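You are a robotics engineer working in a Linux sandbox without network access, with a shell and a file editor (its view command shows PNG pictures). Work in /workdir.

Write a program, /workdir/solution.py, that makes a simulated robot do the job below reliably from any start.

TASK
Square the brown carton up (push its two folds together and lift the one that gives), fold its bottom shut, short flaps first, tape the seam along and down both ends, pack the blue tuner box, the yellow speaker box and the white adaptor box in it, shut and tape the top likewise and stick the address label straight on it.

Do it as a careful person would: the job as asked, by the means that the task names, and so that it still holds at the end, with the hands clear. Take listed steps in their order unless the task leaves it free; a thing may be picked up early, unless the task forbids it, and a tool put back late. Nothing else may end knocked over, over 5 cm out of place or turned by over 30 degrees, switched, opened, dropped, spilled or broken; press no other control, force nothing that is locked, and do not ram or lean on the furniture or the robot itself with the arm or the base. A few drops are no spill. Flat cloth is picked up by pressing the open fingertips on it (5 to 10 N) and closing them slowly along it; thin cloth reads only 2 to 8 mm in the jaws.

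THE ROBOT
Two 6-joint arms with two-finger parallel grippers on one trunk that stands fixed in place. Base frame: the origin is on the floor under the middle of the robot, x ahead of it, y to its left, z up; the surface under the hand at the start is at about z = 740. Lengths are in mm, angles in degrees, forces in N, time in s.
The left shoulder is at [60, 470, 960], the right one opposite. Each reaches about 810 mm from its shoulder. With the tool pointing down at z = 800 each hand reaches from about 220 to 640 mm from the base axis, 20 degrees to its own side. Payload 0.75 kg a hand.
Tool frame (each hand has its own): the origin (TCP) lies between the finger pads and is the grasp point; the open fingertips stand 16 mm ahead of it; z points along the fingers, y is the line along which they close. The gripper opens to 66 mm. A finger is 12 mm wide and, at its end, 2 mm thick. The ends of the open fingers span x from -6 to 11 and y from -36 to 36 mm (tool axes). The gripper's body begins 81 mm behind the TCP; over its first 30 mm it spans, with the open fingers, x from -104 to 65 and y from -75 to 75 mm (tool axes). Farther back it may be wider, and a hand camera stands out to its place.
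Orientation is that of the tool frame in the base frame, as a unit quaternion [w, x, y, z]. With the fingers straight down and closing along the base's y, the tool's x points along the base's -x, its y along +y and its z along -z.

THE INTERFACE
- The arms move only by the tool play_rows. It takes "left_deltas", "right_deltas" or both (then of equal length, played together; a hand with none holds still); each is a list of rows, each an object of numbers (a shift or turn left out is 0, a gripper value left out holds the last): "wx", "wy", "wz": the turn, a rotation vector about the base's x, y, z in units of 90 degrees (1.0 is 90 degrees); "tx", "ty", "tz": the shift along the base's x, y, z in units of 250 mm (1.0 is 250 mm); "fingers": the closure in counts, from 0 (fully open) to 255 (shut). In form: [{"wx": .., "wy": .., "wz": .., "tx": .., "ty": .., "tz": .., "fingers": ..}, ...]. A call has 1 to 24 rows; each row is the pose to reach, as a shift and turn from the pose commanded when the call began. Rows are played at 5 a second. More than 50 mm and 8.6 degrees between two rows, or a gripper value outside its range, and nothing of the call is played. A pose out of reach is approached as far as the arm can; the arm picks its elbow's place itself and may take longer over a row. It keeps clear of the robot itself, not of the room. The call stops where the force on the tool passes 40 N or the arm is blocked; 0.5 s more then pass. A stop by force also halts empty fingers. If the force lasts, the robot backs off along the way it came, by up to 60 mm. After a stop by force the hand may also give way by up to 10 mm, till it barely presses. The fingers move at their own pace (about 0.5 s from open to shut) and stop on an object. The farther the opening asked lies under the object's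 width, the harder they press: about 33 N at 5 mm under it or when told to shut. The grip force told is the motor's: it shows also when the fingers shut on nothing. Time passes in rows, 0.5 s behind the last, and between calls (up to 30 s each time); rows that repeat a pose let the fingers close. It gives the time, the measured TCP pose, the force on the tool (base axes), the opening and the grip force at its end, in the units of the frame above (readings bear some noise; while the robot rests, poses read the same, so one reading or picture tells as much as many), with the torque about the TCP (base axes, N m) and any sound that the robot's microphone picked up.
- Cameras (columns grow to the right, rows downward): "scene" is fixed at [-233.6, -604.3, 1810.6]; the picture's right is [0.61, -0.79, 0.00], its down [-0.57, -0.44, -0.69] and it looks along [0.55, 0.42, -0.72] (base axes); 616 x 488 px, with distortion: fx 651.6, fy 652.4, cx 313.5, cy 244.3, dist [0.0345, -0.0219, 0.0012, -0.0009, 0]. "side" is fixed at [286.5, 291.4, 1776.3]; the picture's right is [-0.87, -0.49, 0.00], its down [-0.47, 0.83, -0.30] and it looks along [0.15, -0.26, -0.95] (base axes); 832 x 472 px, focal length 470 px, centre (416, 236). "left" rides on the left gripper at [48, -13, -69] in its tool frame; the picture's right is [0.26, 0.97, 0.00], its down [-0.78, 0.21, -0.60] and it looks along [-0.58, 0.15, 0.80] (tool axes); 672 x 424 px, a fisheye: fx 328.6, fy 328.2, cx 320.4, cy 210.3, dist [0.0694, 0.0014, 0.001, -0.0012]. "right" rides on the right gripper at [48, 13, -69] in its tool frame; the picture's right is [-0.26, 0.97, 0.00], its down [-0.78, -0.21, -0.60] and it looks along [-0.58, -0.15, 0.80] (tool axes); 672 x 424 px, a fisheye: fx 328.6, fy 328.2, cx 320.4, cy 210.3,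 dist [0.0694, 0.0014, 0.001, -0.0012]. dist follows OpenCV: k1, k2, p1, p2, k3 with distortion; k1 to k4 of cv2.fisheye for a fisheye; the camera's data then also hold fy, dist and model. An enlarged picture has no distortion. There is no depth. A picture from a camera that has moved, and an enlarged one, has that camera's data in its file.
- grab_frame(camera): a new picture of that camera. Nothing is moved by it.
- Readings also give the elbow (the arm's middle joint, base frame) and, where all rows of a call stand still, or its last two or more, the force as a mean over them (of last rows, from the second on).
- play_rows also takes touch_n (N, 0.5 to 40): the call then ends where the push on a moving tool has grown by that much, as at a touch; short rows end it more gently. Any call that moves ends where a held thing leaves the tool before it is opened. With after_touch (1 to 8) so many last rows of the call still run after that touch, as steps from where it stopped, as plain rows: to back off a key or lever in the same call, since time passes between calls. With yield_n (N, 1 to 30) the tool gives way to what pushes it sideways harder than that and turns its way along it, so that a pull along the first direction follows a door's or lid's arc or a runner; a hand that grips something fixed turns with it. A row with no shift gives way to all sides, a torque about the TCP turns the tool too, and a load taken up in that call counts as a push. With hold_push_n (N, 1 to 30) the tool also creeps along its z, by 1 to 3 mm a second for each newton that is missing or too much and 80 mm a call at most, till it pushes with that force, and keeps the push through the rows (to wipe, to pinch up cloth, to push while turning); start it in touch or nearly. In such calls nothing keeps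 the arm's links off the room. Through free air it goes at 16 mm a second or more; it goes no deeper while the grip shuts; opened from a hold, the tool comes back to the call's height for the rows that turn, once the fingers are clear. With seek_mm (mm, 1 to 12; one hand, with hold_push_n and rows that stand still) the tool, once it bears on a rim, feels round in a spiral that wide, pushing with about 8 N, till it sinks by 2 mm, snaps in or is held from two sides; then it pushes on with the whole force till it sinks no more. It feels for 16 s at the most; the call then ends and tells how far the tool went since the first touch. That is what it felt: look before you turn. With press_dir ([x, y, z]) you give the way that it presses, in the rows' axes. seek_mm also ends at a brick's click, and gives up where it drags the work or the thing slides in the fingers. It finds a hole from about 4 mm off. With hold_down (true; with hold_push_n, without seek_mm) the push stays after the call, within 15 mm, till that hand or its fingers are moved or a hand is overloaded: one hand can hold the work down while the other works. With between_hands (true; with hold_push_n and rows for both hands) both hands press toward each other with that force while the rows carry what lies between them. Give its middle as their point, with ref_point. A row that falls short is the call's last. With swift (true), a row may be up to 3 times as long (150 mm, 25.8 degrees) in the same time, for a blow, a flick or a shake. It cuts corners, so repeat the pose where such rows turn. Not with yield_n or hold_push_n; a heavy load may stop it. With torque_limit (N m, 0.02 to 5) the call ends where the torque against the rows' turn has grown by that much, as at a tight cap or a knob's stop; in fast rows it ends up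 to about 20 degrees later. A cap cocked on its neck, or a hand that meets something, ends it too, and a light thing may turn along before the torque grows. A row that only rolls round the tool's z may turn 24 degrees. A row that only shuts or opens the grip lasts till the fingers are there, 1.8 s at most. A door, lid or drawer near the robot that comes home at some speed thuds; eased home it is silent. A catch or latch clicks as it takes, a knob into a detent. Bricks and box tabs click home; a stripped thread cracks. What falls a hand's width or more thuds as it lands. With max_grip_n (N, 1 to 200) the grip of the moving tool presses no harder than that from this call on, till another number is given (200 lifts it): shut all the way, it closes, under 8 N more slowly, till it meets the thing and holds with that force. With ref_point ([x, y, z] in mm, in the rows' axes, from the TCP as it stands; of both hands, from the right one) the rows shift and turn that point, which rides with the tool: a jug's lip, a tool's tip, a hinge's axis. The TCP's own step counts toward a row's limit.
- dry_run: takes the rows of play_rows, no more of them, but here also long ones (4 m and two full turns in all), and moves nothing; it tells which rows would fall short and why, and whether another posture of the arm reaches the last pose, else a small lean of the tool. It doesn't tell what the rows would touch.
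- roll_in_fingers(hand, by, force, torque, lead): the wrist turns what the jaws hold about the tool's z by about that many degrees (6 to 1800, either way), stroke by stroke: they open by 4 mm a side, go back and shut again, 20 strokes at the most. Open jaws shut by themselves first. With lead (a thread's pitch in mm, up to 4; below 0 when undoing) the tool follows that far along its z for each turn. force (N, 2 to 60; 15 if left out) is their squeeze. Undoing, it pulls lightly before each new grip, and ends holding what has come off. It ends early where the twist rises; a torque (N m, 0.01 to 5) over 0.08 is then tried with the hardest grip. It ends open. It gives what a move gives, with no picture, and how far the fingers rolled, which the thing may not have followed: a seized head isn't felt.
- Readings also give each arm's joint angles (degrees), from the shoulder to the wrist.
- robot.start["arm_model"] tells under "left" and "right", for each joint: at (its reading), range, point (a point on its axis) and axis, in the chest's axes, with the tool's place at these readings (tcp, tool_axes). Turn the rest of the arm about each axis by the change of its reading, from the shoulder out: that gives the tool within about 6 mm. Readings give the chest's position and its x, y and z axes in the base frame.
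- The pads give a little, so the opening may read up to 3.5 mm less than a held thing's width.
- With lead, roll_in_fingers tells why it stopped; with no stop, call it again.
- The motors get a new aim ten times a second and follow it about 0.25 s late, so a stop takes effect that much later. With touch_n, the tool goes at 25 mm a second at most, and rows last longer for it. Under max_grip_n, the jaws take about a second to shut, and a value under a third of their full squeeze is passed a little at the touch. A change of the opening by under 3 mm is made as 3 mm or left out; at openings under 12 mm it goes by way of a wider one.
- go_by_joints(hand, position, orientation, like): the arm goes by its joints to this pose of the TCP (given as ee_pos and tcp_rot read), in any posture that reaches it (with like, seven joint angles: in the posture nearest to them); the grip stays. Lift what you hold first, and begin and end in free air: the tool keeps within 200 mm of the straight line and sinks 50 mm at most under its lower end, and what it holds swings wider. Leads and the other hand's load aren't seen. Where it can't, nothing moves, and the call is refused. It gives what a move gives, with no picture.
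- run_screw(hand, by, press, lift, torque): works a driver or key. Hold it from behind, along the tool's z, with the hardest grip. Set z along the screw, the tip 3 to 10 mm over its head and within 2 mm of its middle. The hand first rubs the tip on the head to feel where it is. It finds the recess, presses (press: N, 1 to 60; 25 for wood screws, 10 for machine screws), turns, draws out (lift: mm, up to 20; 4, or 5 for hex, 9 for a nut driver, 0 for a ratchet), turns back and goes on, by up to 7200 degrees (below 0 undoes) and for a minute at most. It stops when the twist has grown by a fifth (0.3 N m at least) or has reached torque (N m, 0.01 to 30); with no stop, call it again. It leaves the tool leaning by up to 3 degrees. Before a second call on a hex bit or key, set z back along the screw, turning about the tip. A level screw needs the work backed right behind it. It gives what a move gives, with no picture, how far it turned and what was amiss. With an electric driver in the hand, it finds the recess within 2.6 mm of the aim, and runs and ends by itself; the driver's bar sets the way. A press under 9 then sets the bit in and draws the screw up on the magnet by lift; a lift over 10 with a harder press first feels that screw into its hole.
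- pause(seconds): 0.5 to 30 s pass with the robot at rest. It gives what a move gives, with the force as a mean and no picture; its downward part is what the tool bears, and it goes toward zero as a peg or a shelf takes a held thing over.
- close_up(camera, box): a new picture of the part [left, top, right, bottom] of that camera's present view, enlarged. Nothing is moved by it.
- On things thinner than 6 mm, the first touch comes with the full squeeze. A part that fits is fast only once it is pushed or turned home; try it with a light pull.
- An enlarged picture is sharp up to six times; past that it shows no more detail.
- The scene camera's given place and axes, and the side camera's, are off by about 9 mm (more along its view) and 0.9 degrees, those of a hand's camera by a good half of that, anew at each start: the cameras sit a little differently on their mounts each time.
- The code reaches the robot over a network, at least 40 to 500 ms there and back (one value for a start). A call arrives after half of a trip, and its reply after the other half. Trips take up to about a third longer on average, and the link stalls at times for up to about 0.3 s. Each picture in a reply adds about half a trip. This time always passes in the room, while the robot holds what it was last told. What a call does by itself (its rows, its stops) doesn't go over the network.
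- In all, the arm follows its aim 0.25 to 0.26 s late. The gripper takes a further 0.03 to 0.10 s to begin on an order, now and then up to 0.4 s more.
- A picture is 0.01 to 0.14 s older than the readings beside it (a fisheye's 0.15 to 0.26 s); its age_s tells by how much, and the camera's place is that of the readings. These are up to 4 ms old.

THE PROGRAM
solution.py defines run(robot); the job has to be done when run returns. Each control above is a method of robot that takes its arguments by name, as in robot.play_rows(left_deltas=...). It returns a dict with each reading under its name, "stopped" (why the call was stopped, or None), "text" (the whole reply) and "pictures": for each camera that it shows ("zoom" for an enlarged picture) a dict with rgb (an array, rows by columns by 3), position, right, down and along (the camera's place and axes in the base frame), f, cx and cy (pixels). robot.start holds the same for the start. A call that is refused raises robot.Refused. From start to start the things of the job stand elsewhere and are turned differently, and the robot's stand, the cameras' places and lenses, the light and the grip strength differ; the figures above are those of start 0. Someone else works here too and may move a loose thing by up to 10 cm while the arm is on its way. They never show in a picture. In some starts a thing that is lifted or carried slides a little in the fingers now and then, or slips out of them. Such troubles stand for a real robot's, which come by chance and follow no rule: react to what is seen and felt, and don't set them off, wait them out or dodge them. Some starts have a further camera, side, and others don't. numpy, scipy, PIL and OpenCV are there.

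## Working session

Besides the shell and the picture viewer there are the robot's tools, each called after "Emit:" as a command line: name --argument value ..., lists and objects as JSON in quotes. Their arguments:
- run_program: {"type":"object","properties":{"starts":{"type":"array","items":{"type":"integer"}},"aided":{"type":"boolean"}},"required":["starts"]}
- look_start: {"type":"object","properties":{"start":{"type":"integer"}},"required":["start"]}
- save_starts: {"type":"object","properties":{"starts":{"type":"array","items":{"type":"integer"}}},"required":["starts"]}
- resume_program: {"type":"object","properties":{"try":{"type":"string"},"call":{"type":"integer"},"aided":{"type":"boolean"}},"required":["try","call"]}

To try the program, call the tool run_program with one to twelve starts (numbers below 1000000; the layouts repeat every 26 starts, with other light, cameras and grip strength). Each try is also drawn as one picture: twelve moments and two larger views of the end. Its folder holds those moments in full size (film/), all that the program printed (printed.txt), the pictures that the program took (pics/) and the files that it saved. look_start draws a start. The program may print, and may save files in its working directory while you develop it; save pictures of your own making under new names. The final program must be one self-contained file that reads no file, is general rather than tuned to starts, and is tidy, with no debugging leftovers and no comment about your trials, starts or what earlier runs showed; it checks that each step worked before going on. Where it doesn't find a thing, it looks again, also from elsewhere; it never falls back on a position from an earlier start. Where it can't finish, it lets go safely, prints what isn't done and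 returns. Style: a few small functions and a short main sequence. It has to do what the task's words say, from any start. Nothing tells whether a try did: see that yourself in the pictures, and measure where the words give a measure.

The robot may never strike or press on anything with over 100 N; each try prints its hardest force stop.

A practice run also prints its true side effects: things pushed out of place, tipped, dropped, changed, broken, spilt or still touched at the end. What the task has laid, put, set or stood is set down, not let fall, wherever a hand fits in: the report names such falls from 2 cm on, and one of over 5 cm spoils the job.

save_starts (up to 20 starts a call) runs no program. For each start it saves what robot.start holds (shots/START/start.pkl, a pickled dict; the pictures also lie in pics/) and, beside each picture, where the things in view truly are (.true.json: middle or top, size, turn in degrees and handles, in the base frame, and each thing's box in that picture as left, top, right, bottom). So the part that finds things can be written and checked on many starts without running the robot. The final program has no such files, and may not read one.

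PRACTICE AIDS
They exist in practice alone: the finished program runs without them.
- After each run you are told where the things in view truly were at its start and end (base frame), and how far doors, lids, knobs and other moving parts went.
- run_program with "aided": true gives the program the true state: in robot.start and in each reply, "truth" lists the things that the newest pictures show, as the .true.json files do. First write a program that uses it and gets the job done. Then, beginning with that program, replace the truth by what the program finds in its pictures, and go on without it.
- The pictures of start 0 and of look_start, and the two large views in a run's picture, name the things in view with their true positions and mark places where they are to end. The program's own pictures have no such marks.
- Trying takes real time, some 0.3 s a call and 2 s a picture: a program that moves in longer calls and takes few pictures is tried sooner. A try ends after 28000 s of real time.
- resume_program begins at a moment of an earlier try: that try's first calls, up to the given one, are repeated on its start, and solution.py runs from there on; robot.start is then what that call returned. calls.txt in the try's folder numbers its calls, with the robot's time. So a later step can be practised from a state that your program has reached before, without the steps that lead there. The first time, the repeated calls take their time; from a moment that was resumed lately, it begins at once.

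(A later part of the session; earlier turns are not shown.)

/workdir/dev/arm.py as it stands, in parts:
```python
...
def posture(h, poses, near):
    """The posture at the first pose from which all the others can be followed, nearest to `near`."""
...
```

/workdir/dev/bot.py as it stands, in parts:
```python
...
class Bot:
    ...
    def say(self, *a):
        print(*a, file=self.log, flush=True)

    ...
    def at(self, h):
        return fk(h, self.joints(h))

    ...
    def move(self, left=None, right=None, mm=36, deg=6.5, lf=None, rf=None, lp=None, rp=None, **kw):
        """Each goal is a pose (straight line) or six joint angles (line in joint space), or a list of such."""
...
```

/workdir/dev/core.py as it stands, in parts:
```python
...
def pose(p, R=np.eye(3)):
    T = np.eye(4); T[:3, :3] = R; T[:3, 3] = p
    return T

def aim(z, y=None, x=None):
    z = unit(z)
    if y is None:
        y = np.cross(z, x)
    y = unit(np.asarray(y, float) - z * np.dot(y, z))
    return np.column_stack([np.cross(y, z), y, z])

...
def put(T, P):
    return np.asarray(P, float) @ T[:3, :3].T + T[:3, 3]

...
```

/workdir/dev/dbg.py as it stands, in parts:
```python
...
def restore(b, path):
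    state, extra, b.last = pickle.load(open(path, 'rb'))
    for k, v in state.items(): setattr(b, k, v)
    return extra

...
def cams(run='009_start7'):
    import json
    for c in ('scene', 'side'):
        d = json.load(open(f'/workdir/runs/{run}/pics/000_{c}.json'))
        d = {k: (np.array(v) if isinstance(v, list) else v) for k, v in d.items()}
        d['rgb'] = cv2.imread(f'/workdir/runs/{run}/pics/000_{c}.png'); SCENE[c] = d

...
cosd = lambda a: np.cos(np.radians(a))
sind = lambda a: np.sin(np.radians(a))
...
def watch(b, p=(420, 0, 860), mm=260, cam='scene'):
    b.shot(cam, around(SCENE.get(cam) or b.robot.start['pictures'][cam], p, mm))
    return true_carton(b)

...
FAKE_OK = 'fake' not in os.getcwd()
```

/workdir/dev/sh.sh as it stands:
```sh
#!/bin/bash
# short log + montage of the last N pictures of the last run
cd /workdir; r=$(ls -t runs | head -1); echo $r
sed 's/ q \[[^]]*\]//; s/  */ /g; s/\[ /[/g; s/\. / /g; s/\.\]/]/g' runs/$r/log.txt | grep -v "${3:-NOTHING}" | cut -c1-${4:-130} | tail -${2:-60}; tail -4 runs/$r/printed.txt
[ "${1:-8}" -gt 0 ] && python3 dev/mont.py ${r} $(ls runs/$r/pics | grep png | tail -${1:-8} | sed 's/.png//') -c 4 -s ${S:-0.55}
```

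```bash
cd /workdir/dev; S=0.6 ./sh.sh 0 200 'TRUE' 100 | sed -n '5,75p'; python3 mont.py 052_start7 $(ls ../runs/052_start7/pics | grep png | sed 's/.png//' | sed -n '2p;4,5p;7,8p;10,11p;13p') -c 4 -s .7
```

```text
 #35 t=63 r [390 -235 776] err [0.3 0.5 -0.8] [-0.1 0.3 -0.1] F [-1 -2 4] gap 0.0 t6 -0.03 
 #36 t=64 l [391 207 762] err [1 1.9 4.8] [0.1 -0 -0.3] F [-10 8 15] gap 0.0 t6 -0.02 
 #36 t=64 r [391 -233 763] err [0.9 0.4 0 ] [-0 -0.2 0.2] F [-3 -3 4] gap 0.0 t6 -0.05 
 #37 t=67 l [391 170 757] err [0.7 2.5 -0.3] [0.2 0 -0.2] F [-5 6 4] gap 0.0 t6 0.01 
 #37 t=67 r [389 -264 763] err [-0.4 0 -2.5] [-0.1 -0.2 0.3] F [9 5 -4] gap 0.0 t6 -0.03 
 #38 t=68 r [389 -263 763] err [-0.1 0.2 0.5] [0.1 -0.2 0.4] F [-0 -1 4] gap 0.0 t6 0.01 
 #39 t=70 l [388 161 757] err [-2.4 -6.1 1.5] [-0.2 -0.2 -0.7] F [-9 14 5] gap 0.0 t6 0.00 
 #39 t=70 r [389 -250 766] err [-0.4 5.6 2.5] [0.4 -0.5 0.9] F [-8 -11 4] gap 0.0 t6 -0.02 
 #40 t=72 l [388 161 758] err [-1.9 -6.5 1.8] [-0.3 -0.2 -1 ] F [-9 13 5] gap 0.0 t6 -0.06 
 #40 t=72 r [386 -249 792] err [-3.1 5.5 -1.6] [0.1 -0.2 1.1] F [-0 -6 -7] gap 0.0 t6 -0.06 
 #42 t=74 l [388 161 757] err [-1.6 -6.8 1.4] [-0.3 -0.2 -1.2] F [1 9 5] gap 0.0 t6 -0.01 
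 #42 t=74 r [387 -249 794] err [-2.5 5.9 0.2] [0.1 -0.1 1 ] F [0 -9 -7] gap 0.0 t6 0.00 
 TEST yv 14 closer 0.4
 #43 t=76 l [388 161 757] err [-1.6 -6.8 1.4] [-0.1 -0.4 -1.3] F [2 11 7] gap 0.0 t6 0.02 
 #43 t=76 r [388 -249 795] err [-1.6 5.9 0.9] [-0 -0.2 0.9] F [-2 -14 -5] gap 0.0 t6 0.05 
 TEST yv 18 closer 0.3
 #44 t=78 l [388 161 757] err [-1.5 -6.2 1.4] [0.1 -0.4 -1.3] F [-3 21 4] gap 0.0 t6 0.03 
 #44 t=78 r [388 -249 795] err [-1.2 6 1.3] [-0.1 -0.3 1.2] F [1 -17 -4] gap 0.0 t6 0.04 
 TEST yv 22 closer -0.4
 #45 t=79 l [389 161 758] err [-1.3 -6.5 1.8] [0.2 -0.6 -1.3] F [-6 27 2] gap 0.0 t6 0.00 
 #45 t=79 r [389 -248 796] err [-0.6 6.3 2.4] [-0.2 -0.5 1.2] F [-2 -22 -4] gap 0.0 t6 0.04 
 TEST yv 26 closer 0.0
 #46 t=81 l [388 161 758] err [-1.7 -6.4 1.8] [0.4 -0.6 -1.7] F [-0 26 5] gap 0.0 t6 -0.02 
 #46 t=81 r [389 -247 797] err [-0.4 7.3 2.7] [-0.2 -0.5 1.5] F [-0 -24 -3] gap 0.0 t6 0.02 
 TEST yv 30 closer 0.9
 #48 t=83 l [389 162 757] err [-1 -5.6 1.4] [-0.1 -0.3 -1.2] F [2 2 12] gap 0.0 t6 -0.03 
 #48 t=83 r [391 -248 797] err [1 6.3 3.1] [0.3 -0.6 1 ] F [2 -2 -5] gap 0.0 t6 -0.08 
 #49 t=85 l [389 159 757] err [-1.4 -8 0.4] [-0.6 -0.3 -0.9] F [1 -0 0] gap 0.0 t6 -0.03 
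 #49 t=85 r [388 -247 769] err [-1.4 8.9 5 ] [0.6 -0.8 0.9] F [-1 -2 8] gap 0.0 t6 0.10 
 #50 t=87 l [391 177 755] err [0.5 -0.1 -2.5] [0.2 0 -0.3] F [8 -8 -5] gap 0.0 t6 0.05 
 #50 t=87 r [392 -264 765] err [2 1.6 0.5] [0.2 -0.5 0.2] F [7 6 -4] gap 0.0 t6 0.07 
 #51 t=89 l [389 184 812] err [-0.6 2.4 -5.2] [0.6 0.4 -0.3] F [-1 0 -7] gap 0.0 t6 0.05 
 #51 t=89 r [390 -270 819] err [0.6 -0.2 -2.7] [-0.1 0.2 0.1] F [-2 0 -6] gap 0.0 t6 0.00 
 #53 t=94 l [388 188 814] err [0.3 2.7 -3.7] [-0 0.3 -0.5] F [9 -6 -4] gap 0.0 t6 -0.06 
 #53 t=94 r [393 -276 819] err [0.3 0.5 -1.7] [-0.2 -0 0.4] F [9 6 -4] gap 0.0 t6 -0.06 
 #54 t=95 l [390 183 777] err [1.9 -0.5 4.1] [-0.5 -0.4 0.7] F [1 -1 4] gap 0.0 t6 -0.03 
 #54 t=95 r [394 -275 778] err [1.1 -0 2.4] [0.2 -0.5 -0.4] F [2 1 4] gap 0.0 t6 -0.08 
 #55 t=97 l [385 182 756] err [-2.9 0.3 -2 ] [0.3 0.5 -0.2] F [-7 5 4] gap 0.0 t6 -0.02 
 #55 t=97 r [390 -274 763] err [-3 -1.3 1.6] [0.2 0.6 0 ] F [-11 -7 12] gap 0.0 t6 0.00 
 #56 t=98 l [384 165 761] err [-4.2 -8.8 3.9] [-0.3 -0.5 -1.2] F [-8 8 5] gap 0.0 t6 0.03 
 #56 t=98 r [391 -259 763] err [-2.2 5.5 1.3] [0.4 -0 0.8] F [-7 -8 2] gap 0.0 t6 -0.06 
 #57 t=101 l [383 164 761] err [-4.4 -9.6 3.9] [-0.3 -0.5 -1.4] F [-7 9 6] gap 0.0 t6 0.01 
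 #57 t=101 r [389 -257 789] err [-4 6.1 -3.2] [0.2 0.5 1.1] F [-1 -5 -8] gap 0.0 t6 0.01 
 #59 t=103 l [384 163 761] err [-3.8 -10.1 4.3] [-0.3 -0.6 -1.4] F [-4 10 9] gap 0.0 t6 -0.03 
 #59 t=103 r [389 -257 791] err [-3.8 6.4 -2 ] [-0.1 0.5 0.8] F [0 -8 -6] gap 0.0 t6 0.01 
 TEST x15 14 closer 2.0
 #60 t=105 l [382 156 763] err [-5.5 -17.3 6.1] [-0.9 -0.9 -1.9] F [-6 9 6] gap 0.0 t6 0.01 
 #60 t=105 r [387 -252 792] err [-5.8 11.3 -1 ] [-0.1 0.3 1.5] F [-1 -6 -7] gap 0.0 t6 0.03 
 TEST x15 18 closer 14.4
 #62 t=107 l [384 159 762] err [-3.4 -14.2 4.6] [-0.8 -0.8 -1.6] F [-2 -1 4] gap 0.0 t6 -0.01 
 #62 t=107 r [390 -253 793] err [-3.1 10.1 0.6] [0.4 0 1.2] F [4 2 -6] gap 0.0 t6 -0.05 
 #63 t=110 l [384 160 761] err [-3.8 -13.3 3.5] [-0.7 -0.5 -1.6] F [6 -4 3] gap 0.0 t6 0.04 
 #63 t=110 r [390 -255 765] err [-2.9 9.8 2.7] [0.6 -0.3 1.1] F [2 2 4] gap 0.0 t6 -0.04 
 #64 t=111 l [387 177 762] err [-0.3 -6.1 4 ] [-0.6 -0.4 -0.4] F [7 -8 -2] gap 0.0 t6 0.05 
 #64 t=111 r [392 -269 764] err [-0.8 5.9 1.2] [0.7 -0.2 0.6] F [6 10 -1] gap 0.0 t6 0.01 
 #65 t=113 l [385 188 813] err [-2.4 0.3 -4.5] [0.5 0.5 -0.5] F [-2 1 -6] gap 0.0 t6 0.02 
 #65 t=113 r [392 -279 817] err [-1.4 -0.8 -3.5] [-0.2 0.7 0 ] F [-1 -0 -7] gap 0.0 t6 0.04 
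 #67 t=115 l [387 217 814] err [-1.6 -1.1 -3.7] [0.5 0.3 -0.6] F [9 -5 -5] gap 0.0 t6 -0.02 
 #67 t=115 r [396 -243 822] err [-1.6 -1 -0 ] [0.3 0.3 -0.2] F [-8 -6 2] gap 0.0 t6 0.00 
 #68 t=117 l [390 217 775] err [0.9 0.6 2.4] [-0.1 -0.3 0.3] F [-1 0 4] gap 0.0 t6 -0.02 
 #68 t=117 r [399 -239 779] err [1.1 1.2 1.5] [-0.3 -0.2 0.2] F [1 1 4] gap 0.0 t6 0.02 
 #69 t=118 l [391 208 765] err [1.6 -6.1 8 ] [-1 -0.4 0.4] F [-5 0 14] gap 0.0 t6 0.09 
 #69 t=118 r [396 -239 762] err [-2 -0.8 -1.3] [-0.2 0.4 0.2] F [-6 -5 3] gap 0.0 t6 -0.03 
 #70 t=120 l [386 201 759] err [-2.8 -5.9 2.6] [-0.5 -0.4 -0.9] F [-8 8 7] gap 0.0 t6 -0.05 
 #70 t=120 r [396 -224 764] err [-2 6.3 0.8] [0.4 -0.3 0.7] F [-8 -12 4] gap 0.0 t6 0.05 
 #71 t=122 l [387 199 759] err [-2.2 -7.6 2.8] [-0.7 -0.4 -0.9] F [-7 5 5] gap 0.0 t6 -0.03 
 #71 t=122 r [393 -219 792] err [-4.4 10.6 -2.2] [0.6 0 1.2] F [-0 -2 -6] gap 0.0 t6 -0.01 
 #73 t=125 l [384 193 760] err [-4.7 -13 3.6] [-0.8 -0.4 -1.3] F [-6 5 4] gap 0.0 t6 -0.07 
 #73 t=125 r [391 -214 794] err [-6.5 15 -0.7] [0.6 -0.1 1.3] F [-1 -1 -7] gap 0.0 t6 0.02 
 TEST x22 14 closer 15.8
 #75 t=127 l [386 195 759] err [-3.5 -11.5 3 ] [-0.6 -0.4 -1.1] F [-3 2 2] gap 0.0 t6 0.04 
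/workdir/runs/052_start7 8 (1724, 682)
```

View /tmp/m.png

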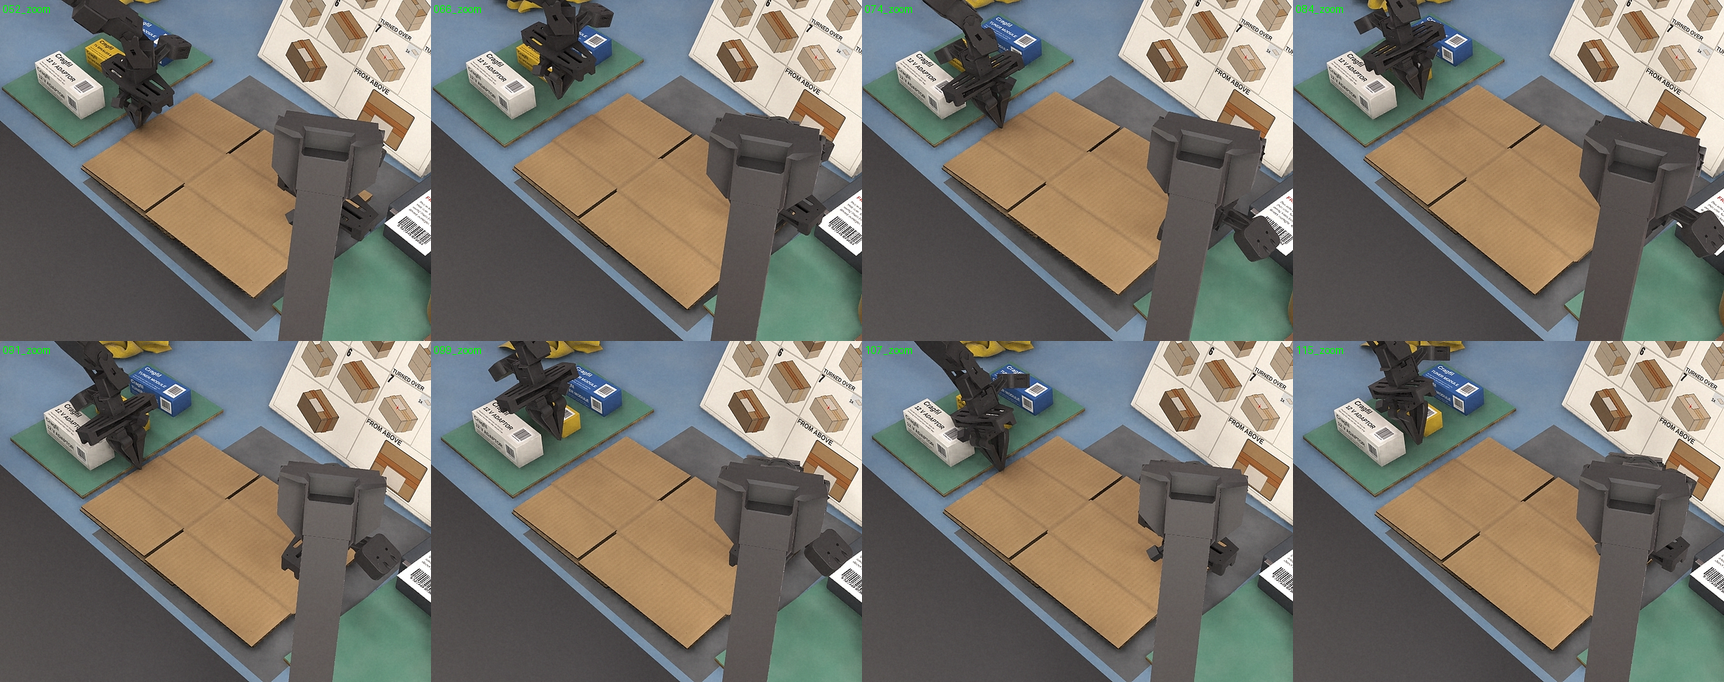

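```bash
cd /workdir; sed 's/ q \[[^]]*\]//; s/  */ /g' runs/044_start7/log.txt | cut -c1-120 | sed -n '1,12p'; sed 's/ q \[[^]]*\]//; s/  */ /g' runs/012_start7/log.txt | cut -c1-110 | grep -v TRUTH | tail -8; cat dev/e6.py
```

```text
 #255 t=522 l [561. 214. 937.] err [-0.2 1.4 -2. ] [0.6 0.1 0.3] F [-1. 0. 4.] gap 65.7 t6 0.01 
 #255 t=522 r [ 451. -134. 928.] err [-1.1 0.6 -2.3] [0.1 0.2 0.2] F [-8. -2. 3.] gap 0.0 t6 -0.05 
 #256 t=524 l [452. 187. 938.] err [ 0.6 0.9 -3.6] [ 0.6 -0.2 0.4] F [-5. -1. 5.] gap 65.7 t6 -0.00 
 #256 t=524 r [ 463. -136. 942.] err [-1.7 0.7 -2.7] [0.2 0.2 0.1] F [-9. -3. 2.] gap 0.0 t6 -0.03 
 #257 t=526 l [450. 181. 874.] err [-1.3 -1.1 2.8] [ 0. -0.2 -0.4] F [-9. 3. 6.] gap 65.7 t6 0.03 
 #257 t=526 r [ 465. -133. 875.] err [-0.1 -0.8 -0.1] [ 0.1 -0.1 0. ] F [-9. -3. 4.] gap 0.0 t6 -0.01 
 #258 t=528 l [448. 164. 871.] err [-4. -1.4 -0.2] [-0.3 0.2 -0.9] F [-11. 21. 8.] gap 66.0 t6 0.11 
 #258 t=528 r [ 463. -113. 875.] err [-0.5 3.5 0.3] [-0.3 0.2 0.4] F [ -7. -19. 4.] gap 0.0 t6 0.01 
 #259 t=534 l [401. 103. 919.] err [-3.4 -3. -6.1] [ 0. 0.5 -0.8] F [ 8. 9. -11.] gap 66.0 t6 0.08 
 #259 t=534 r [ 415. -174. 924.] err [-1.1 2.1 -4.4] [-0.4 0.4 0.6] F [ 6. -12. -6.] gap 0.0 t6 0.01 
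 #260 t=536 l [400. 103. 930.] err [-4.1 -3.2 -5.7] [ 0.2 0.3 -1. ] F [ 8. 8. -9.] gap 66.0 t6 0.03 
 #260 t=536 r [ 415. -174. 934.] err [-1.6 2.6 -4.3] [-0.7 0.5 0.7] F [ 7. -12. -6.] gap 0.0 t6 0.03 
 #59 t=98 l [388. 201. 774.] err [11.8 1.6 20.5] [-1.2 -2.2 1.6] F [-4. -1. 9.] gap 0.0 stopped in row 5 (left
 #59 t=98 r [ 395. -219. 766.] err [5.3 3.1 9.3] [ 0.8 -1.1 0.1] F [-3. -1. 1.] gap 0.0 stopped in row 5 (left
 #64 t=104 l [389. 186. 773.] err [12.8 7.3 21.2] [-1.1 -2.5 1. ] F [-3. 0. 7.] gap 0.0 stopped in row 9 (left
 #64 t=104 r [ 396. -203. 768.] err [ 6.2 -1. 11.3] [ 1.2 -1.5 -0.1] F [-2. -0. 0.] gap 0.0 stopped in row 9 (
 #65 t=105 l [386. 188. 774.] err [ 9.9 -10.9 20.1] [-1.6 -2.7 -0.6] F [-1. -5. 20.] gap 0.0 
 #65 t=105 r [ 395. -220. 772.] err [5.1 2.2 7.1] [ 0.7 -1. -0.2] F [ 7. 6. -6.] gap 0.0 
 #66 t=106 l [383. 204. 775.] err [ 6.9 -7. 12.4] [-1.5 -1.6 -0.3] F [ 5. -8. -1.] gap 0.0 
 #66 t=106 r [ 394. -235. 771.] err [4.5 1.8 6.6] [ 0.5 -0.9 0.1] F [ 8. 6. -5.] gap 0.0 
def run(robot):
    b = Bot(robot); things = dict(b.truth)
    C, views = calibrate(b)
    for h in SIDE:
        b.move(**{h: pose([330, 330 * SIDE[h], 1080], aim(-Z, Y))}, free=0.5)
    for c in ('left', 'right'):
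        views.append(b.look(c)); things.update(b.truth)
    b.move(left=pose([400, 400, 1000], aim(-Z, Y)), right=pose([380, -430, 1000], aim(-Z, Y)), free=0.5)
    for c in ('left', 'right'):
        views.append(b.look(c)); things.update(b.truth)
    pickle.dump(([slim(v) for v in views], things, b.bias, C, b.mount), open('survey.pkl', 'wb'))
    keep(b, 'cal', C=C, things=things)
    print(os.path.exists('/workdir/dev/core.py'), os.getcwd())
```

```bash
cd /workdir/dev
cat > e34.py <<'E'
def run(robot):
    b = Bot(robot); C = restore(b, '/workdir/runs/009_start7/cal.pkl')['C']; cams()
    def tipc(p, t, s, flat):
        z = V(0, -s * sind(t), -cosd(t)); inward = V(0, -s * cosd(t), sind(t))
        R = aim(z, y=V(0, 1, 0)) if flat else aim(z, x=-inward)
        return pose(p - (2 if flat else 5) * inward - 17 * z, R)
    first = True
    for name, tl, fl, tr, fr, e in (('', 0, 1, 0, 1, 0), ('y25-v', 26, 1, 0, 1, 6), ('x30-v', 30, 0, 0, 1, 6), ('y25-y25', 26, 1, 26, 1, 10), ('x30-y25', 30, 0, 26, 1, 10)):
        G = C @ pose([0, 0, -89]); R = C[:3, :3]
        P = lambda *p: put(G, p); V = lambda *v: R @ np.array(v, float)
        L = lambda d, z: tipc(P(0, 118 + d, z + (4 if fl else 12) * sind(tl)), tl, 1, fl)
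        Rr = lambda d, z: tipc(P(0, -288 - d, z + e), tr, -1, fr)
        if first:
            b.move(left=L(14, 60), lf=255, free=1); b.move(left=L(14, 15), mm=15, free=1); b.move(left=L(12, 0), mm=5); b.move(left=L(-42, 0), mm=6); b.move(left=L(-32, 60))
            C = C @ pose([0, -42, 0]); first = False; continue
        b.move(left=posture('left', [L(12, 60), L(0, 0)], b.q['left']), right=posture('right', [Rr(12, 60), Rr(0, 0)], b.q['right']), lf=255, rf=255, free=1)
        b.move(left=L(12, 15), right=Rr(12, 15), mm=15, free=1); b.move(left=L(10, 0), right=Rr(10, 0), mm=5, lp=-6 * Z)
        go = V(0, 1, 0); tips = lambda: np.linalg.norm(put(b.at('left'), [0, 0, 17]) - put(b.at('right'), [0, 0, 17]))
        b.move(left=L(0, 0), right=Rr(0, 0), mm=3, lp=-10 * go - 6 * Z, rp=10 * go); d0 = tips()
        b.say('   TEST tips', put(b.at('left'), [0, 0, 17]), put(b.at('right'), [0, 0, 17]), d0)
        b.move(left=L(0, 0), right=Rr(-1, 28), mm=4); watch(b, P(0, -80, 30), 280)
        for f in (14, 18, 22, 26, 30, 34):
            ok = b.move(left=[L(0, 0)] * 3, right=[Rr(-1, 28)] * 3, lp=-f * go - 6 * Z, rp=f * go); b.say('   TEST', name, f, 'closer %.1f' % (d0 - tips()))
            if not ok or d0 - tips() > 7 and FAKE_OK: break
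        watch(b, P(0, -80, 30), 280)
        b.move(left=[L(0, 0)] * 3, right=[Rr(-1, 28)] * 3, lp=-8 * go, rp=8 * go)
        b.move(left=L(0, 0), right=Rr(0, 2), mm=4); b.move(left=L(10, 0), right=Rr(10, 2), mm=4, lp=0 * go, rp=0 * go)
        b.move(left=L(14, 60), right=Rr(14, 60), mm=15)
        c, s = watch(b, P(0, -80, 30), 280); C = c if FAKE_OK and c is not None else C
E
./mk.sh core.py arm.py see.py bot.py steps.py dbg.py e34.py; python3 fake.py 2>&1 | grep '#\|Err\|ik' | cut -c1-190 | awk 'NR%9==1 || /Err|ik/'
```

```text
  #34 n=8 l q [ 39.  27. 102.  -0.  52.  39.] low 143 tip 60 white 31 | 504
  #43 n=8 l q [ 34.  34. 108.  46.  30.  -5.] low 46 tip -0 white -9 r q [ 32.  25. 111.  -0.  44.  33.] low 92 tip 9 feeder 35 | 303
  #54 n=3 l q [ 33.  34. 110.  47.  30.  -7.] low 46 tip -0 white -9 r q [ 31.  28. 112.  -0.  39.  31.] low 91 tip 8 feeder 33 | 324
  #65 n=3 l q [  33.   34.  110.   56.   31. -106.] low 43 tip -0 white -6 r q [ 32.  25. 111.  -0.  44.  33.] low 117 tip 34 feeder 59 | 294
  #76 n=4 l q [ 33.  31. 110.  45.  32.  -4.] low 61 tip 15 white 5 r q [ 17.  24. 122.  47.  35. -22.] low 69 tip 23 feeder 28 | 369
  #86 n=3 l q [ 34.  34. 108.  46.  30.  -5.] low 46 tip -0 white -9 r q [ 19.  23. 121.  45.  36. -18.] low 82 tip 36 feeder 41 | 346
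  #97 n=8 l q [  33.   34.  110.   56.   31. -106.] low 43 tip -0 white -6 r q [ 19.  23. 121.  45.  36. -18.] low 58 tip 11 feeder 17 | 340
  #108 n=3 l q [  31.   33.  112.   57.   31. -108.] low 43 tip -1 white -10 r q [ 18.  27. 122.  49.  33. -25.] low 56 tip 10 feeder 15 | 362
```

Emit:
resume_program --try "009_start7" --call 33 --aided true

```text
start 7: the program ran to its end; ended at 173 s after 67 calls; force stops 2, the hardest at 40 N; side effects: spares carton back is still touched; picture: runs/053_start7/film.png
truly, at the start (base frame, mm): brown carton middle [391.0, 70.0, 742.0], turned -90.0 degrees; blue tuner box middle [547.0, 318.0, 768.0], turned -86.0 degrees; brown carton inside top [346.0, 70.0, 829.0], turned -90.0 degrees; yellow speaker box middle [452.0, 317.0, 766.0], turned -89.0 degrees; white adaptor box middle [352.0, 316.0, 772.0], turned -92.0 degrees; address label middle [513.0, -354.0, 823.0], turned -95.0 degrees; brown carton back wall middle [391.0, -100.0, 752.0], turned to 178.0 degrees (shut 90.0, open 0.0); brown carton back bottom flap middle [298.0, -100.0, 752.0], turned to 0.1 degrees (shut 90.0, open 0.0); brown carton right wall middle [392.0, -135.0, 745.0], turned to 2.0 degrees (shut 90.0, open 0.0); brown carton right bottom flap middle [302.0, -136.0, 745.0], turned to -0.1 degrees (shut 90.0, open 0.0); brown carton back top flap middle [485.0, -99.0, 752.0], turned to 0.1 degrees (shut 90.0, open 0.0); order board middle [442.0, 317.0, 744.0], turned -89.0 degrees; brown carton right top flap middle [482.0, -135.0, 745.0], turned to -0.1 degrees (shut 90.0, open 0.0); brown carton front bottom flap middle [297.0, 69.0, 742.0], turned to -0.0 degrees (shut 90.0, open 0.0); brown carton left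 wall middle [390.0, 105.0, 749.0], turned to 2.0 degrees (shut 90.0, open 0.0); brown carton left bottom flap middle [300.0, 105.0, 749.0], turned to 0.1 degrees (shut 90.0, open 0.0)
truly, at the end (base frame, mm): brown carton middle [390.0, 12.0, 758.0], turned -89.0 degrees; blue tuner box middle [547.0, 318.0, 768.0], turned -86.0 degrees; brown carton inside top [346.0, 22.0, 845.0], turned -89.0 degrees; yellow speaker box middle [452.0, 317.0, 766.0], turned -89.0 degrees; white adaptor box middle [354.0, 335.0, 772.0], turned -90.0 degrees; address label middle [513.0, -354.0, 823.0], turned -95.0 degrees; brown carton right wall middle [393.0, -191.0, 787.0], turned to 2.6 degrees (shut 90.0, open 0.0); brown carton back wall middle [393.0, -155.0, 790.0], turned to 177.4 degrees (shut 90.0, open 0.0); brown carton right bottom flap middle [303.0, -192.0, 789.0], turned to 0.3 degrees (shut 90.0, open 0.0); brown carton left wall middle [389.0, 48.0, 761.0], turned to 2.6 degrees (shut 90.0, open 0.0); packing board middle [439.0, -403.0, 744.0], turned -95.0 degrees; brown carton back top flap middle [486.0, -153.0, 789.0], turned to 0.1 degrees (shut 90.0, open 0.0); brown carton back bottom flap middle [299.0, -156.0, 792.0], turned to 0.1 degrees (shut 90.0, open 0.0); brown carton left bottom flap middle [299.0, 47.0, 762.0], turned to 0.1 degrees (shut 90.0, open 0.0); order board middle [442.0, 317.0, 744.0], turned -89.0 degrees; brown carton left top flap middle [479.0, 50.0, 760.0], turned to 0.0 degrees (shut 90.0, open 0.0)
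truly, parts that move: brown carton back wall turns from 90 (shut) to 0 (open) degrees: 178 at the start, 168.2 to 178 on the way, 177.4 at the end; brown carton back bottom flap turns from 90 (shut) to 0 (open) degrees: 0.1 at the start, 0.1 to 0.2 on the way, 0.1 at the end; brown carton right wall turns from 90 (shut) to 0 (open) degrees: 2 at the start, 2 to 11.8 on the way, 2.6 at the end; brown carton right bottom flap turns from 90 (shut) to 0 (open) degrees: -0.1 at the start, -0.1 to 0.3 on the way, 0.3 at the end; brown carton back top flap turns from 90 (shut) to 0 (open) degrees: 0.1 at the start, 0.1 to 0.2 on the way, 0.1 at the end; brown carton right top flap turns from 90 (shut) to 0 (open) degrees: -0.1 at the start, -0.1 to 0.2 on the way, 0.2 at the end; brown carton front bottom flap turns from 90 (shut) to 0 (open) degrees: -0 at the start, -0 to -0 on the way, 0 at the end; brown carton left wall turns from 90 (shut) to 0 (open) degrees: 2 at the start, 2 to 11.8 on the way, 2.6 at the end
```

```bash
cd /workdir/dev; S=0.45 ./sh.sh 12 200 '#' 100
```

```text
053_start7
 TEST tips [392.3 149.7 744.9] [389.3 -258.2 747.8] 407.85181484405706
 TRUE mid [391 -53 747] x [100 2 -0] y [-2 100 -0] wall 2.0 b:0 0 0 -0 t:0 0 - -0 res 0.6
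 TEST y25-v 14 closer 25.6
 TRUE mid [391 -54 747] x [100 2 -0] y [-2 100 -0] wall 2.0 b:0 0 0 -0 t:0 0 - -0 res 0.6
 TRUE mid [391 -54 747] x [100 2 0] y [-2 100 0] wall 2.0 b:- 0 - 0 t:- 0 - -0 res 0.6
 TEST tips [387.6 155.7 742 ] [392.2 -256.7 746.5] 412.4012764259934
 TRUE mid [389 -52 757] x [100 1 0] y [-1 100 -5] wall 2.0 b:- 0 0 0 t:- 0 0 -0 res 0.5
 TEST x30-v 14 closer 0.5
 TEST x30-v 18 closer -0.2
 TEST x30-v 22 closer 0.5
 TEST x30-v 26 closer 0.0
 TEST x30-v 30 closer 0.9
 TEST x30-v 34 closer -0.3
 TRUE mid [390 -53 747] x [100 2 0] y [-2 100 -0] wall 2.0 b:- 0 0 -0 t:- 0 0 -0 res 0.6
 TRUE mid [390 -54 747] x [100 2 0] y [-2 100 -0] wall 2.0 b:- 0 - -0 t:- 0 - -0 res 0.5
 TEST tips [385 139 749.5] [392.6 -247.7 758.4] 386.87302649496564
 TRUE mid [390 -54 747] x [100 1 -0] y [-1 100 -0] wall 2.0 b:0 0 - -0 t:0 0 0 -0 res 0.6
 TEST y25-y25 14 closer 7.5
 TRUE mid [390 -54 747] x [100 1 -0] y [-1 100 -0] wall 2.0 b:0 0 - -0 t:0 0 0 -0 res 0.6
 TRUE mid [390 -54 747] x [100 2 0] y [-2 100 -0] wall 2.0 b:- 0 - -0 t:- 0 - -0 res 0.5
 TEST tips [384.2 153.7 741.7] [391.3 -256.9 749.1] 410.7243495537213
 TRUE mid [391 -53 759] x [100 2 -0] y [-2 100 -6] wall 2.0 b:0 0 - -0 t:- 0 0 -0 res 0.6
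 TEST x30-y25 14 closer 0.9
 TEST x30-y25 18 closer 1.5
 TEST x30-y25 22 closer 1.7
 TEST x30-y25 26 closer 2.7
 TEST x30-y25 30 closer 2.7
 TEST x30-y25 34 closer 3.0
 TRUE mid [391 -54 760] x [100 3 0] y [-3 100 -0] wall 11.5 b:- 0 0 -0 t:- 0 0 -0 res 0.7
 TRUE mid [391 -71 774] x [100 2 -2] y [-2 99 -12] wall 2.6 b:- 0 0 0 t:- - 0 0 res 0.5
/workdir/runs/053_start7 12 (1108, 657)
```

```bash
cd /workdir/dev; S=0.6 ./sh.sh 0 200 'TRUE' 115 | grep '#\(3[6-9]\|4[0-3]\|5[2-4]\|6[01]\|7[0-2]\|8[0-9]\|9[0-9]\) ' | cut -c1-125
```

```text
 #36 t=64 l [390 204 758] err [0.2 1 1 ] [-0.1 0.1 0.2] F [-6 4 6] gap 0.0 t6 0.02 
 #37 t=67 l [390 152 756] err [0.4 3.2 -1.4] [0.1 0.4 -0.1] F [-8 8 3] gap 0.0 t6 -0.05 
 #38 t=69 l [391 160 813] err [0.6 1.3 -4.3] [0.1 0.6 0.1] F [9 -8 -5] gap 0.0 t6 -0.00 
 #39 t=71 l [389 170 811] err [-0.5 1.5 -5 ] [0.2 0.9 -0.1] F [9 -6 -5] gap 0.0 t6 -0.03 
 #39 t=71 r [390 -275 825] err [0 -1.6 2.4] [0.1 -0.4 -0.2] F [2 0 4] gap 0.0 t6 -0.05 
 #40 t=73 l [392 169 775] err [1.5 0.7 3.8] [-0.3 -0.7 0.3] F [3 -2 5] gap 0.0 t6 -0.04 
 #40 t=73 r [389 -271 777] err [-0.7 1.9 -1.4] [-0.2 -0.2 0.2] F [2 0 4] gap 0.0 t6 0.08 
 #41 t=74 l [392 167 760] err [1.8 1.3 3.4] [0.1 -0.4 0.3] F [-6 10 19] gap 0.0 t6 0.14 
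 #41 t=74 r [387 -272 764] err [-2.6 -1.2 0.5] [-0.1 0.8 0.2] F [-10 -5 8] gap 0.0 t6 -0.04 
 #42 t=76 l [392 157 760] err [2.2 1 4.1] [0 -0.6 -0.1] F [-9 21 18] gap 0.0 t6 0.07 
 #42 t=76 r [389 -258 765] err [-0.3 3 1.8] [0 0.2 0.6] F [-6 -12 7] gap 0.0 t6 -0.03 
 #43 t=79 l [387 146 761] err [-3.2 -9.9 4.7] [-0.4 -0.3 -0.7] F [-5 7 13] gap 0.0 t6 0.17 
 #43 t=79 r [386 -249 790] err [-3.4 11 -0.7] [0.7 0 0.9] F [-1 -1 -8] gap 0.0 t6 -0.04 
 #52 t=94 l [386 173 815] err [-1.4 -0.5 -3.1] [0.5 0.1 0.4] F [9 -6 -5] gap 0.0 t6 0.06 
 #52 t=94 r [396 -272 823] err [0.8 -0.3 -0.5] [0.2 0.4 -0.2] F [-8 -5 1] gap 0.0 t6 -0.09 
 #53 t=95 l [389 173 776] err [1.1 -0.2 3 ] [-0.3 -0.7 -0.1] F [1 -0 4] gap 0.0 t6 -0.01 
 #53 t=95 r [397 -272 781] err [2.1 -0.1 2.5] [-0 -0.3 -0 ] F [2 2 4] gap 0.0 t6 0.04 
 #54 t=97 l [385 173 756] err [-2.6 1.6 -2.2] [0.4 0.6 0 ] F [-8 7 10] gap 0.0 t6 0.02 
 #54 t=97 r [393 -269 763] err [-1.5 0.3 0.1] [-0.2 -0 0.4] F [-2 -2 5] gap 0.0 t6 0.00 
 #60 t=107 l [387 161 756] err [-0.7 -0.3 -2.1] [0.5 -0.2 -0.6] F [-2 26 10] gap 0.0 t6 0.12 
 #60 t=107 r [391 -258 788] err [-3.5 0.6 -3.3] [-1 0.4 0.9] F [1 -22 -4] gap 0.0 t6 0.12 
 #61 t=108 l [388 161 756] err [-0.3 -0.3 -1.9] [0.6 -0.4 -0.9] F [-7 34 11] gap 0.0 t6 0.12 
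 #61 t=108 r [391 -258 788] err [-3.7 0.2 -3.3] [-1.1 0.4 1 ] F [7 -23 -3] gap 0.0 t6 0.06 
 #70 t=124 l [391 167 824] err [4.3 -2.9 8.9] [0.8 -1 -0.5] F [-9 6 2] gap 0.0 t6 -0.00 
 #70 t=124 r [399 -276 831] err [5.5 2.6 6.1] [0.2 -0.7 -0.5] F [9 4 -5] gap 0.0 t6 -0.01 
 #71 t=126 l [386 167 772] err [-0.8 -3.2 1.5] [-0.1 -0 0.5] F [2 -1 3] gap 0.0 t6 -0.04 
 #71 t=126 r [393 -277 784] err [-0.4 1.5 4.7] [0.6 -0.6 -0.2] F [2 0 4] gap 0.0 t6 0.01 
 #72 t=127 l [384 172 760] err [-2.6 3.9 4 ] [0.5 0.7 -0.1] F [0 0 -1] gap 0.0 stopped in row 4 (left hand): the fo
 #72 t=127 r [390 -280 767] err [-3.6 -3.3 1.9] [-0.5 0.5 -0.3] F [4 2 -3] gap 0.0 stopped in row 4 (left hand): th
 #80 t=140 l [391 164 762] err [4 -4.3 6.9] [-1 -0.9 -0.1] F [9 -6 -7] gap 0.0 t6 -0.03 
 #80 t=140 r [399 -274 778] err [5.9 2.3 10.9] [0.7 -1.5 -0.3] F [6 2 -4] gap 0.0 t6 0.05 
 #81 t=142 l [390 169 822] err [3.3 -3.6 6.7] [-0.7 -0.5 0.1] F [3 -2 -5] gap 0.0 t6 0.04 
 #81 t=142 r [396 -278 830] err [3 2.1 5.8] [0.1 -0.8 -0.3] F [-1 0 -6] gap 0.0 t6 0.03 
 #83 t=146 l [393 170 829] err [6.1 -3.9 11.1] [-1.1 0.3 -0.6] F [4 -3 -4] gap 0.0 t6 -0.00 
 #83 t=146 r [398 -277 832] err [4.3 1 7.5] [0.4 -1 -0.3] F [1 -0 -3] gap 0.0 t6 -0.10 
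 #84 t=148 l [388 175 773] err [1.5 0.9 0.5] [0.1 -0.4 -0.1] F [2 1 3] gap 0.0 t6 -0.05 
 #84 t=148 r [395 -277 784] err [1.1 1.3 4.5] [0.2 -0.4 0.2] F [3 -0 4] gap 0.0 t6 -0.04 
 #85 t=150 l [384 171 757] err [-2.9 -0.3 -0.9] [-0.1 0.5 0 ] F [-9 6 13] gap 0.0 t6 0.14 
 #85 t=150 r [392 -277 763] err [-1.4 -0.8 -1.2] [0.1 0.2 -0 ] F [-5 -3 4] gap 0.0 t6 0.00 
 #86 t=152 l [384 162 756] err [-2.5 0.5 -1.2] [0.1 0.2 -0.4] F [-7 16 11] gap 0.0 t6 0.07 
 #86 t=152 r [391 -264 764] err [-1.8 2.1 -0.2] [-0.1 0.1 0.5] F [-9 -11 5] gap 0.0 t6 0.04 
 #87 t=154 l [384 160 756] err [-2.6 -1.2 -1.2] [0.1 0.2 -0.6] F [-4 14 8] gap 0.0 t6 -0.02 
 #87 t=154 r [391 -265 788] err [-1.8 0.3 -4.2] [-0.4 0.3 0.4] F [0 -8 -8] gap 0.0 t6 0.02 
 #89 t=156 l [384 160 757] err [-2.3 -1.9 -0.9] [0.1 -0 -0.8] F [-8 21 12] gap 0.0 t6 0.03 
 #89 t=156 r [391 -265 789] err [-2 0.6 -3.7] [-0.5 0.3 0.5] F [5 -13 -6] gap 0.0 t6 0.09 
 #90 t=158 l [384 159 756] err [-2.6 -2.6 -1.4] [0.1 0.1 -0.7] F [-4 22 10] gap 0.0 t6 0.09 
 #90 t=158 r [392 -265 789] err [-1.4 0.7 -3.4] [-0.5 0.1 0.8] F [2 -19 -4] gap 0.0 t6 -0.03 
 #91 t=160 l [384 159 756] err [-2.9 -2.8 -1.6] [0.3 -0.1 -1 ] F [-1 24 11] gap 0.0 t6 0.07 
 #91 t=160 r [392 -264 790] err [-1.6 0.8 -3 ] [-0.6 0.1 0.8] F [4 -21 -5] gap 0.0 t6 0.08 
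 #92 t=161 l [385 159 756] err [-1.9 -3.1 -1.3] [0.2 -0.3 -1 ] F [-2 29 10] gap 0.0 t6 -0.05 
 #92 t=161 r [393 -264 791] err [-0.3 1.6 -2.1] [-0.6 -0.5 1.2] F [5 -26 -3] gap 0.0 t6 -0.06 
 #93 t=163 l [385 159 756] err [-2 -2.9 -1.3] [0.3 -0.3 -0.9] F [-4 34 11] gap 0.0 t6 0.10 
 #93 t=163 r [393 -264 791] err [-0.3 1.8 -2 ] [-0.6 -0.8 1.9] F [5 -28 -2] gap 0.0 t6 -0.18 
 #94 t=164 l [386 159 757] err [-1.1 -3.1 -1.1] [0.3 -0.5 -1 ] F [1 36 12] gap 0.0 t6 -0.12 
 #94 t=164 r [394 -263 792] err [0.3 2 -0.7] [-0.5 -0.5 0.9] F [-1 -34 -2] gap 0.0 t6 0.16 
 #96 t=166 l [386 158 757] err [-0.6 -3.3 -0.6] [0 -0.3 -0.7] F [-4 12 5] gap 0.0 t6 -0.05 
 #96 t=166 r [395 -264 793] err [1.2 1.4 0.5] [-0.1 -0.5 0.5] F [2 -8 -3] gap 0.0 t6 0.04 
 #97 t=169 l [386 158 757] err [-0.6 -3.5 -0.5] [-0 -0.3 -0.6] F [-3 11 5] gap 0.0 t6 -0.09 
 #97 t=169 r [396 -267 767] err [2.5 -0.3 0.5] [-0.1 -0.6 0.5] F [2 -10 5] gap 0.0 t6 -0.06 
 #98 t=170 l [384 167 757] err [-2.5 -4.4 -0.8] [-0.3 0.5 -0.2] F [6 -7 -6] gap 0.0 t6 0.04 
 #98 t=170 r [392 -271 765] err [-1.8 5.1 -1.4] [0.4 0.2 0.1] F [5 10 -10] gap 0.0 t6 0.11 
 #99 t=172 l [384 175 813] err [-2.8 -0.5 -5 ] [-0.1 0.9 -0.1] F [2 -3 -6] gap 0.0 t6 0.05 
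 #99 t=172 r [390 -280 818] err [-3 -0 -7] [-0.2 0.6 0 ] F [-1 1 -7] gap 0.0 t6 0.02 
```

```bash
cd /workdir
for r in runs/0[2-4]*; do ls $r/pics | grep 'right.png\|left.png' | sed "s|^|${r#runs/}/|" ; done | tr '\n' ' '
```

```text
028_start7/257_left.png 028_start7/258_right.png 029_start7/259_right.png 029_start7/269_left.png 029_start7/275_left.png 029_start7/278_left.png 030_start7/280_left.png 030_start7/291_left.png 030_start7/297_left.png 030_start7/304_left.png 030_start7/307_left.png 031_start7/281_left.png 031_start7/291_left.png 031_start7/297_left.png 031_start7/304_left.png 031_start7/311_left.png 032_start7/298_left.png 032_start7/307_left.png 032_start7/314_left.png 036_start7/304_right.png 037_start7/306_right.png 037_start7/308_right.png 037_start7/310_right.png 037_start7/312_right.png 043_start7/332_left.png 043_start7/333_right.png 049_start7/520_right.png 
```

```bash
cd /workdir; python3 - <<'E'
import cv2,numpy as np
n=['028_start7/257_left','028_start7/258_right','029_start7/259_right','029_start7/269_left','029_start7/275_left','030_start7/291_left','036_start7/304_right','037_start7/308_right','049_start7/520_right']
ims=[]
for x in n:
    r,p=x.split('/'); im=cv2.imread(f'runs/{r}/pics/{p}.png'); im=cv2.resize(im,(560,354)); cv2.putText(im,x,(2,14),0,.5,(0,255,0),1); ims.append(im)
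cv2.imwrite('/tmp/m.png',np.vstack([np.hstack(ims[i:i+3]) for i in range(0,9,3)]))
E
sed 's/  */ /g; s/\[ /[/g; s/\. / /g; s/\.\]/]/g; s/err.*gap/gap/' runs/046_start7/log.txt | cut -c1-130 | head -70
```

```text
 #376 t=808 r [386 -486 987] gap 50.4 q [-3 -5 110 0 75 -158] t6 0.01 
 #377 t=809 r [386 -487 983] gap 50.4 q [-3 -4 110 0 74 -164] t6 0.05 
 #378 t=811 r [390 -484 857] gap 50.4 q [-2 8 122 -0 51 -164] t6 -0.03 
 #379 t=813 r [389 -483 773] gap 50.4 q [-2 20 126 0 34 -164] t6 -0.04 
 #380 t=814 r [388 -484 772] gap 50.4 q [-3 21 126 0 34 -164] t6 -0.00 
 #381 t=816 r [387 -483 771] gap 23.1 q [-2 21 126 0 34 -164] t6 -0.15 
 #382 t=818 r [385 -483 801] gap 22.0 q [-2 16 125 -0 40 -164] t6 -0.23 
 #383 t=820 r [385 -485 870] gap 22.0 q [-3 6 121 -0 54 -164] t6 -0.04 
 #384 t=824 r [389 -484 1068] gap 21.8 q [-3 -5 94 -0 92 -163] t6 -0.02 
 #385 t=829 r [328 -436 1060] gap 21.8 q [7 -24 114 0 79 -37] t6 0.08 
 #386 t=832 r [310 -426 1052] gap 21.8 q [10 -29 120 -0 75 1] t6 0.00 
 #387 t=838 r [444 -402 1313] gap 21.8 q [10 -30 121 -0 -20 1] t6 0.13 
 #388 t=840 r [371 -413 1410] gap 21.8 q [10 -30 121 -1 -55 1] t6 0.02 
 #389 t=843 r [442 -401 1317] gap 21.8 q [10 -30 121 0 -21 0] t6 0.02 
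 GUN [455.0, -417.0, 1268.0] yaw 14.0 tilt 100 in tool [48.7 -18.6 -7.9] [-43.1 -1.7 8.8] droop -10.3 twist -0.0
KEEP gun call 390
 #391 t=848 r [576 -130 1110] gap 21.8 q [23 24 92 -48 -50 43] t6 0.15 
 TRUE mid [404 -22 792] x [-0 0 100] y [-85 53 -0] wall 88.2 b:90 90 90 - t:90 90 90 91 res 0.8
 ROLLER y -172 up 76 side -5 droop -10.3 twist 0.1
 #393 t=852 r [569 -120 977] gap 21.8 q [24 39 97 -37 -64 29] t6 0.02 
 #394 t=854 r [558 -113 976] gap 22.4 q [26 38 99 -34 -64 30] t6 -0.63 
 #395 t=856 r [558 -114 977] gap 25.5 q [27 37 101 -31 -62 39] t6 -0.98 ['heard: rip']
 TRUE mid [404 -22 792] x [-0 0 100] y [-85 53 -0] wall 88.2 b:90 90 90 - t:90 90 90 91 res 0.4
 ROLLER y -138 up -57 side 6 droop -8.8 twist -14.8
 #397 t=859 r [557 -114 1026] gap 27.4 q [27 30 101 -32 -55 47] t6 -1.20 ['heard: snap, rip, rip']
 TRUE mid [404 -22 792] x [-0 0 100] y [-85 53 -0] wall 88.2 b:90 90 90 - t:90 90 90 91 res 0.4
 ROLLER y -138 up -9 side 13 droop -6.3 twist -19.7
 #399 t=862 r [552 -110 1034] gap 22.4 q [27 30 100 -36 -58 32] t6 -0.01 
 #400 t=865 r [536 -98 1058] gap 21.8 q [29 26 101 -37 -55 30] t6 0.03 
 TRUE mid [404 -22 792] x [-0 0 100] y [-85 53 -0] wall 88.2 b:90 90 90 - t:90 90 90 91 res 0.4
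 ROLLER y -121 up 14 side 14 droop -6.7 twist -0.3
 #402 t=867 r [527 -94 1053] gap 21.8 q [30 26 103 -33 -57 27] t6 0.21 ['heard: rip']
 #403 t=869 r [509 -84 1054] gap 21.8 q [32 25 105 -31 -57 24] t6 0.19 ['heard: rip']
 #404 t=872 r [436 -40 1052] gap 21.8 q [44 20 113 -17 -56 13] t6 0.17 ['heard: rip, rip']
 TRUE mid [404 -22 792] x [-0 0 100] y [-85 53 -0] wall 88.2 b:90 90 90 - t:90 90 90 91 res 0.4
 ROLLER y -5 up 10 side 7 droop -7.9 twist 0.1
 #406 t=874 l [299 43 895] gap 65.7 q [71 17 112 -61 29 87] t6 -0.07 
 #407 t=877 l [340 50 896] gap 4.3 q [57 15 117 -61 1 64] t6 -0.03 ["left hand out of reach, approached as far as the arm can: row
 #408 t=880 l [416 58 859] gap 0.0 q [33 36 94 -105 -51 64] t6 0.12 
 #409 t=884 r [316 34 1051] gap 21.8 q [65 19 115 7 -54 -8] t6 0.19 ['heard: rip, rip, rip']
 TRUE mid [404 -22 792] x [-0 0 100] y [-85 53 -0] wall 88.2 b:90 90 90 95 t:90 90 90 91 res 0.6
 ROLLER y 124 up 9 side 1 droop -8.1 twist 0.3
 #411 t=889 r [268 64 1046] gap 21.8 q [73 21 113 14 -55 -23] t6 0.09 
 #412 t=894 r [182 118 994] gap 21.8 q [84 30 107 21 -55 -63] t6 0.48 
 #413 t=896 r [190 116 993] gap 25.4 q [82 29 107 19 -53 -71] t6 1.00 ['heard: rip']
 TRUE mid [404 -22 792] x [-0 0 100] y [-85 53 -0] wall 88.2 b:90 90 90 95 t:90 90 90 91 res 0.7
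 ROLLER y 133 up -17 side 2 droop -7.9 twist 14.0
 #415 t=900 r [190 114 946] gap 27.0 q [82 35 108 17 -58 -73] t6 1.33 ['heard: rip, snap, rip']
 TRUE mid [404 -22 792] x [-0 0 100] y [-85 53 -0] wall 88.2 b:90 90 90 95 t:90 90 90 91 res 0.7
 ROLLER y 135 up -67 side 0 droop -7.3 twist 19.4
 #417 t=904 r [231 90 984] gap 27.0 q [77 30 111 13 -60 -52] t6 0.65 ['heard: rip, rip, snap']
 TRUE mid [404 -22 792] x [-0 0 100] y [-85 53 -0] wall 88.2 b:90 90 90 95 t:90 90 90 91 res 0.7
 ROLLER y 147 up -56 side 5 droop -7.8 twist 19.0
 #419 t=906 r [208 101 965] gap 24.8 q [81 34 109 18 -62 -49] t6 0.19 
 #420 t=908 r [185 116 963] gap 24.8 q [84 35 106 21 -61 -54] t6 0.26 
 #421 t=910 l [418 60 881] gap 0.0 q [33 34 93 -109 -52 69] t6 0.02 
 #422 t=916 l [498 478 1092] gap 65.7 q [7 -8 103 -24 49 15] t6 0.01 
 #423 t=918 l [364 471 1094] gap 65.7 q [-1 -20 106 1 79 -0] t6 -0.01 
 #424 t=921 r [183 118 1047] gap 24.7 q [84 24 105 25 -50 -59] t6 0.24 
```

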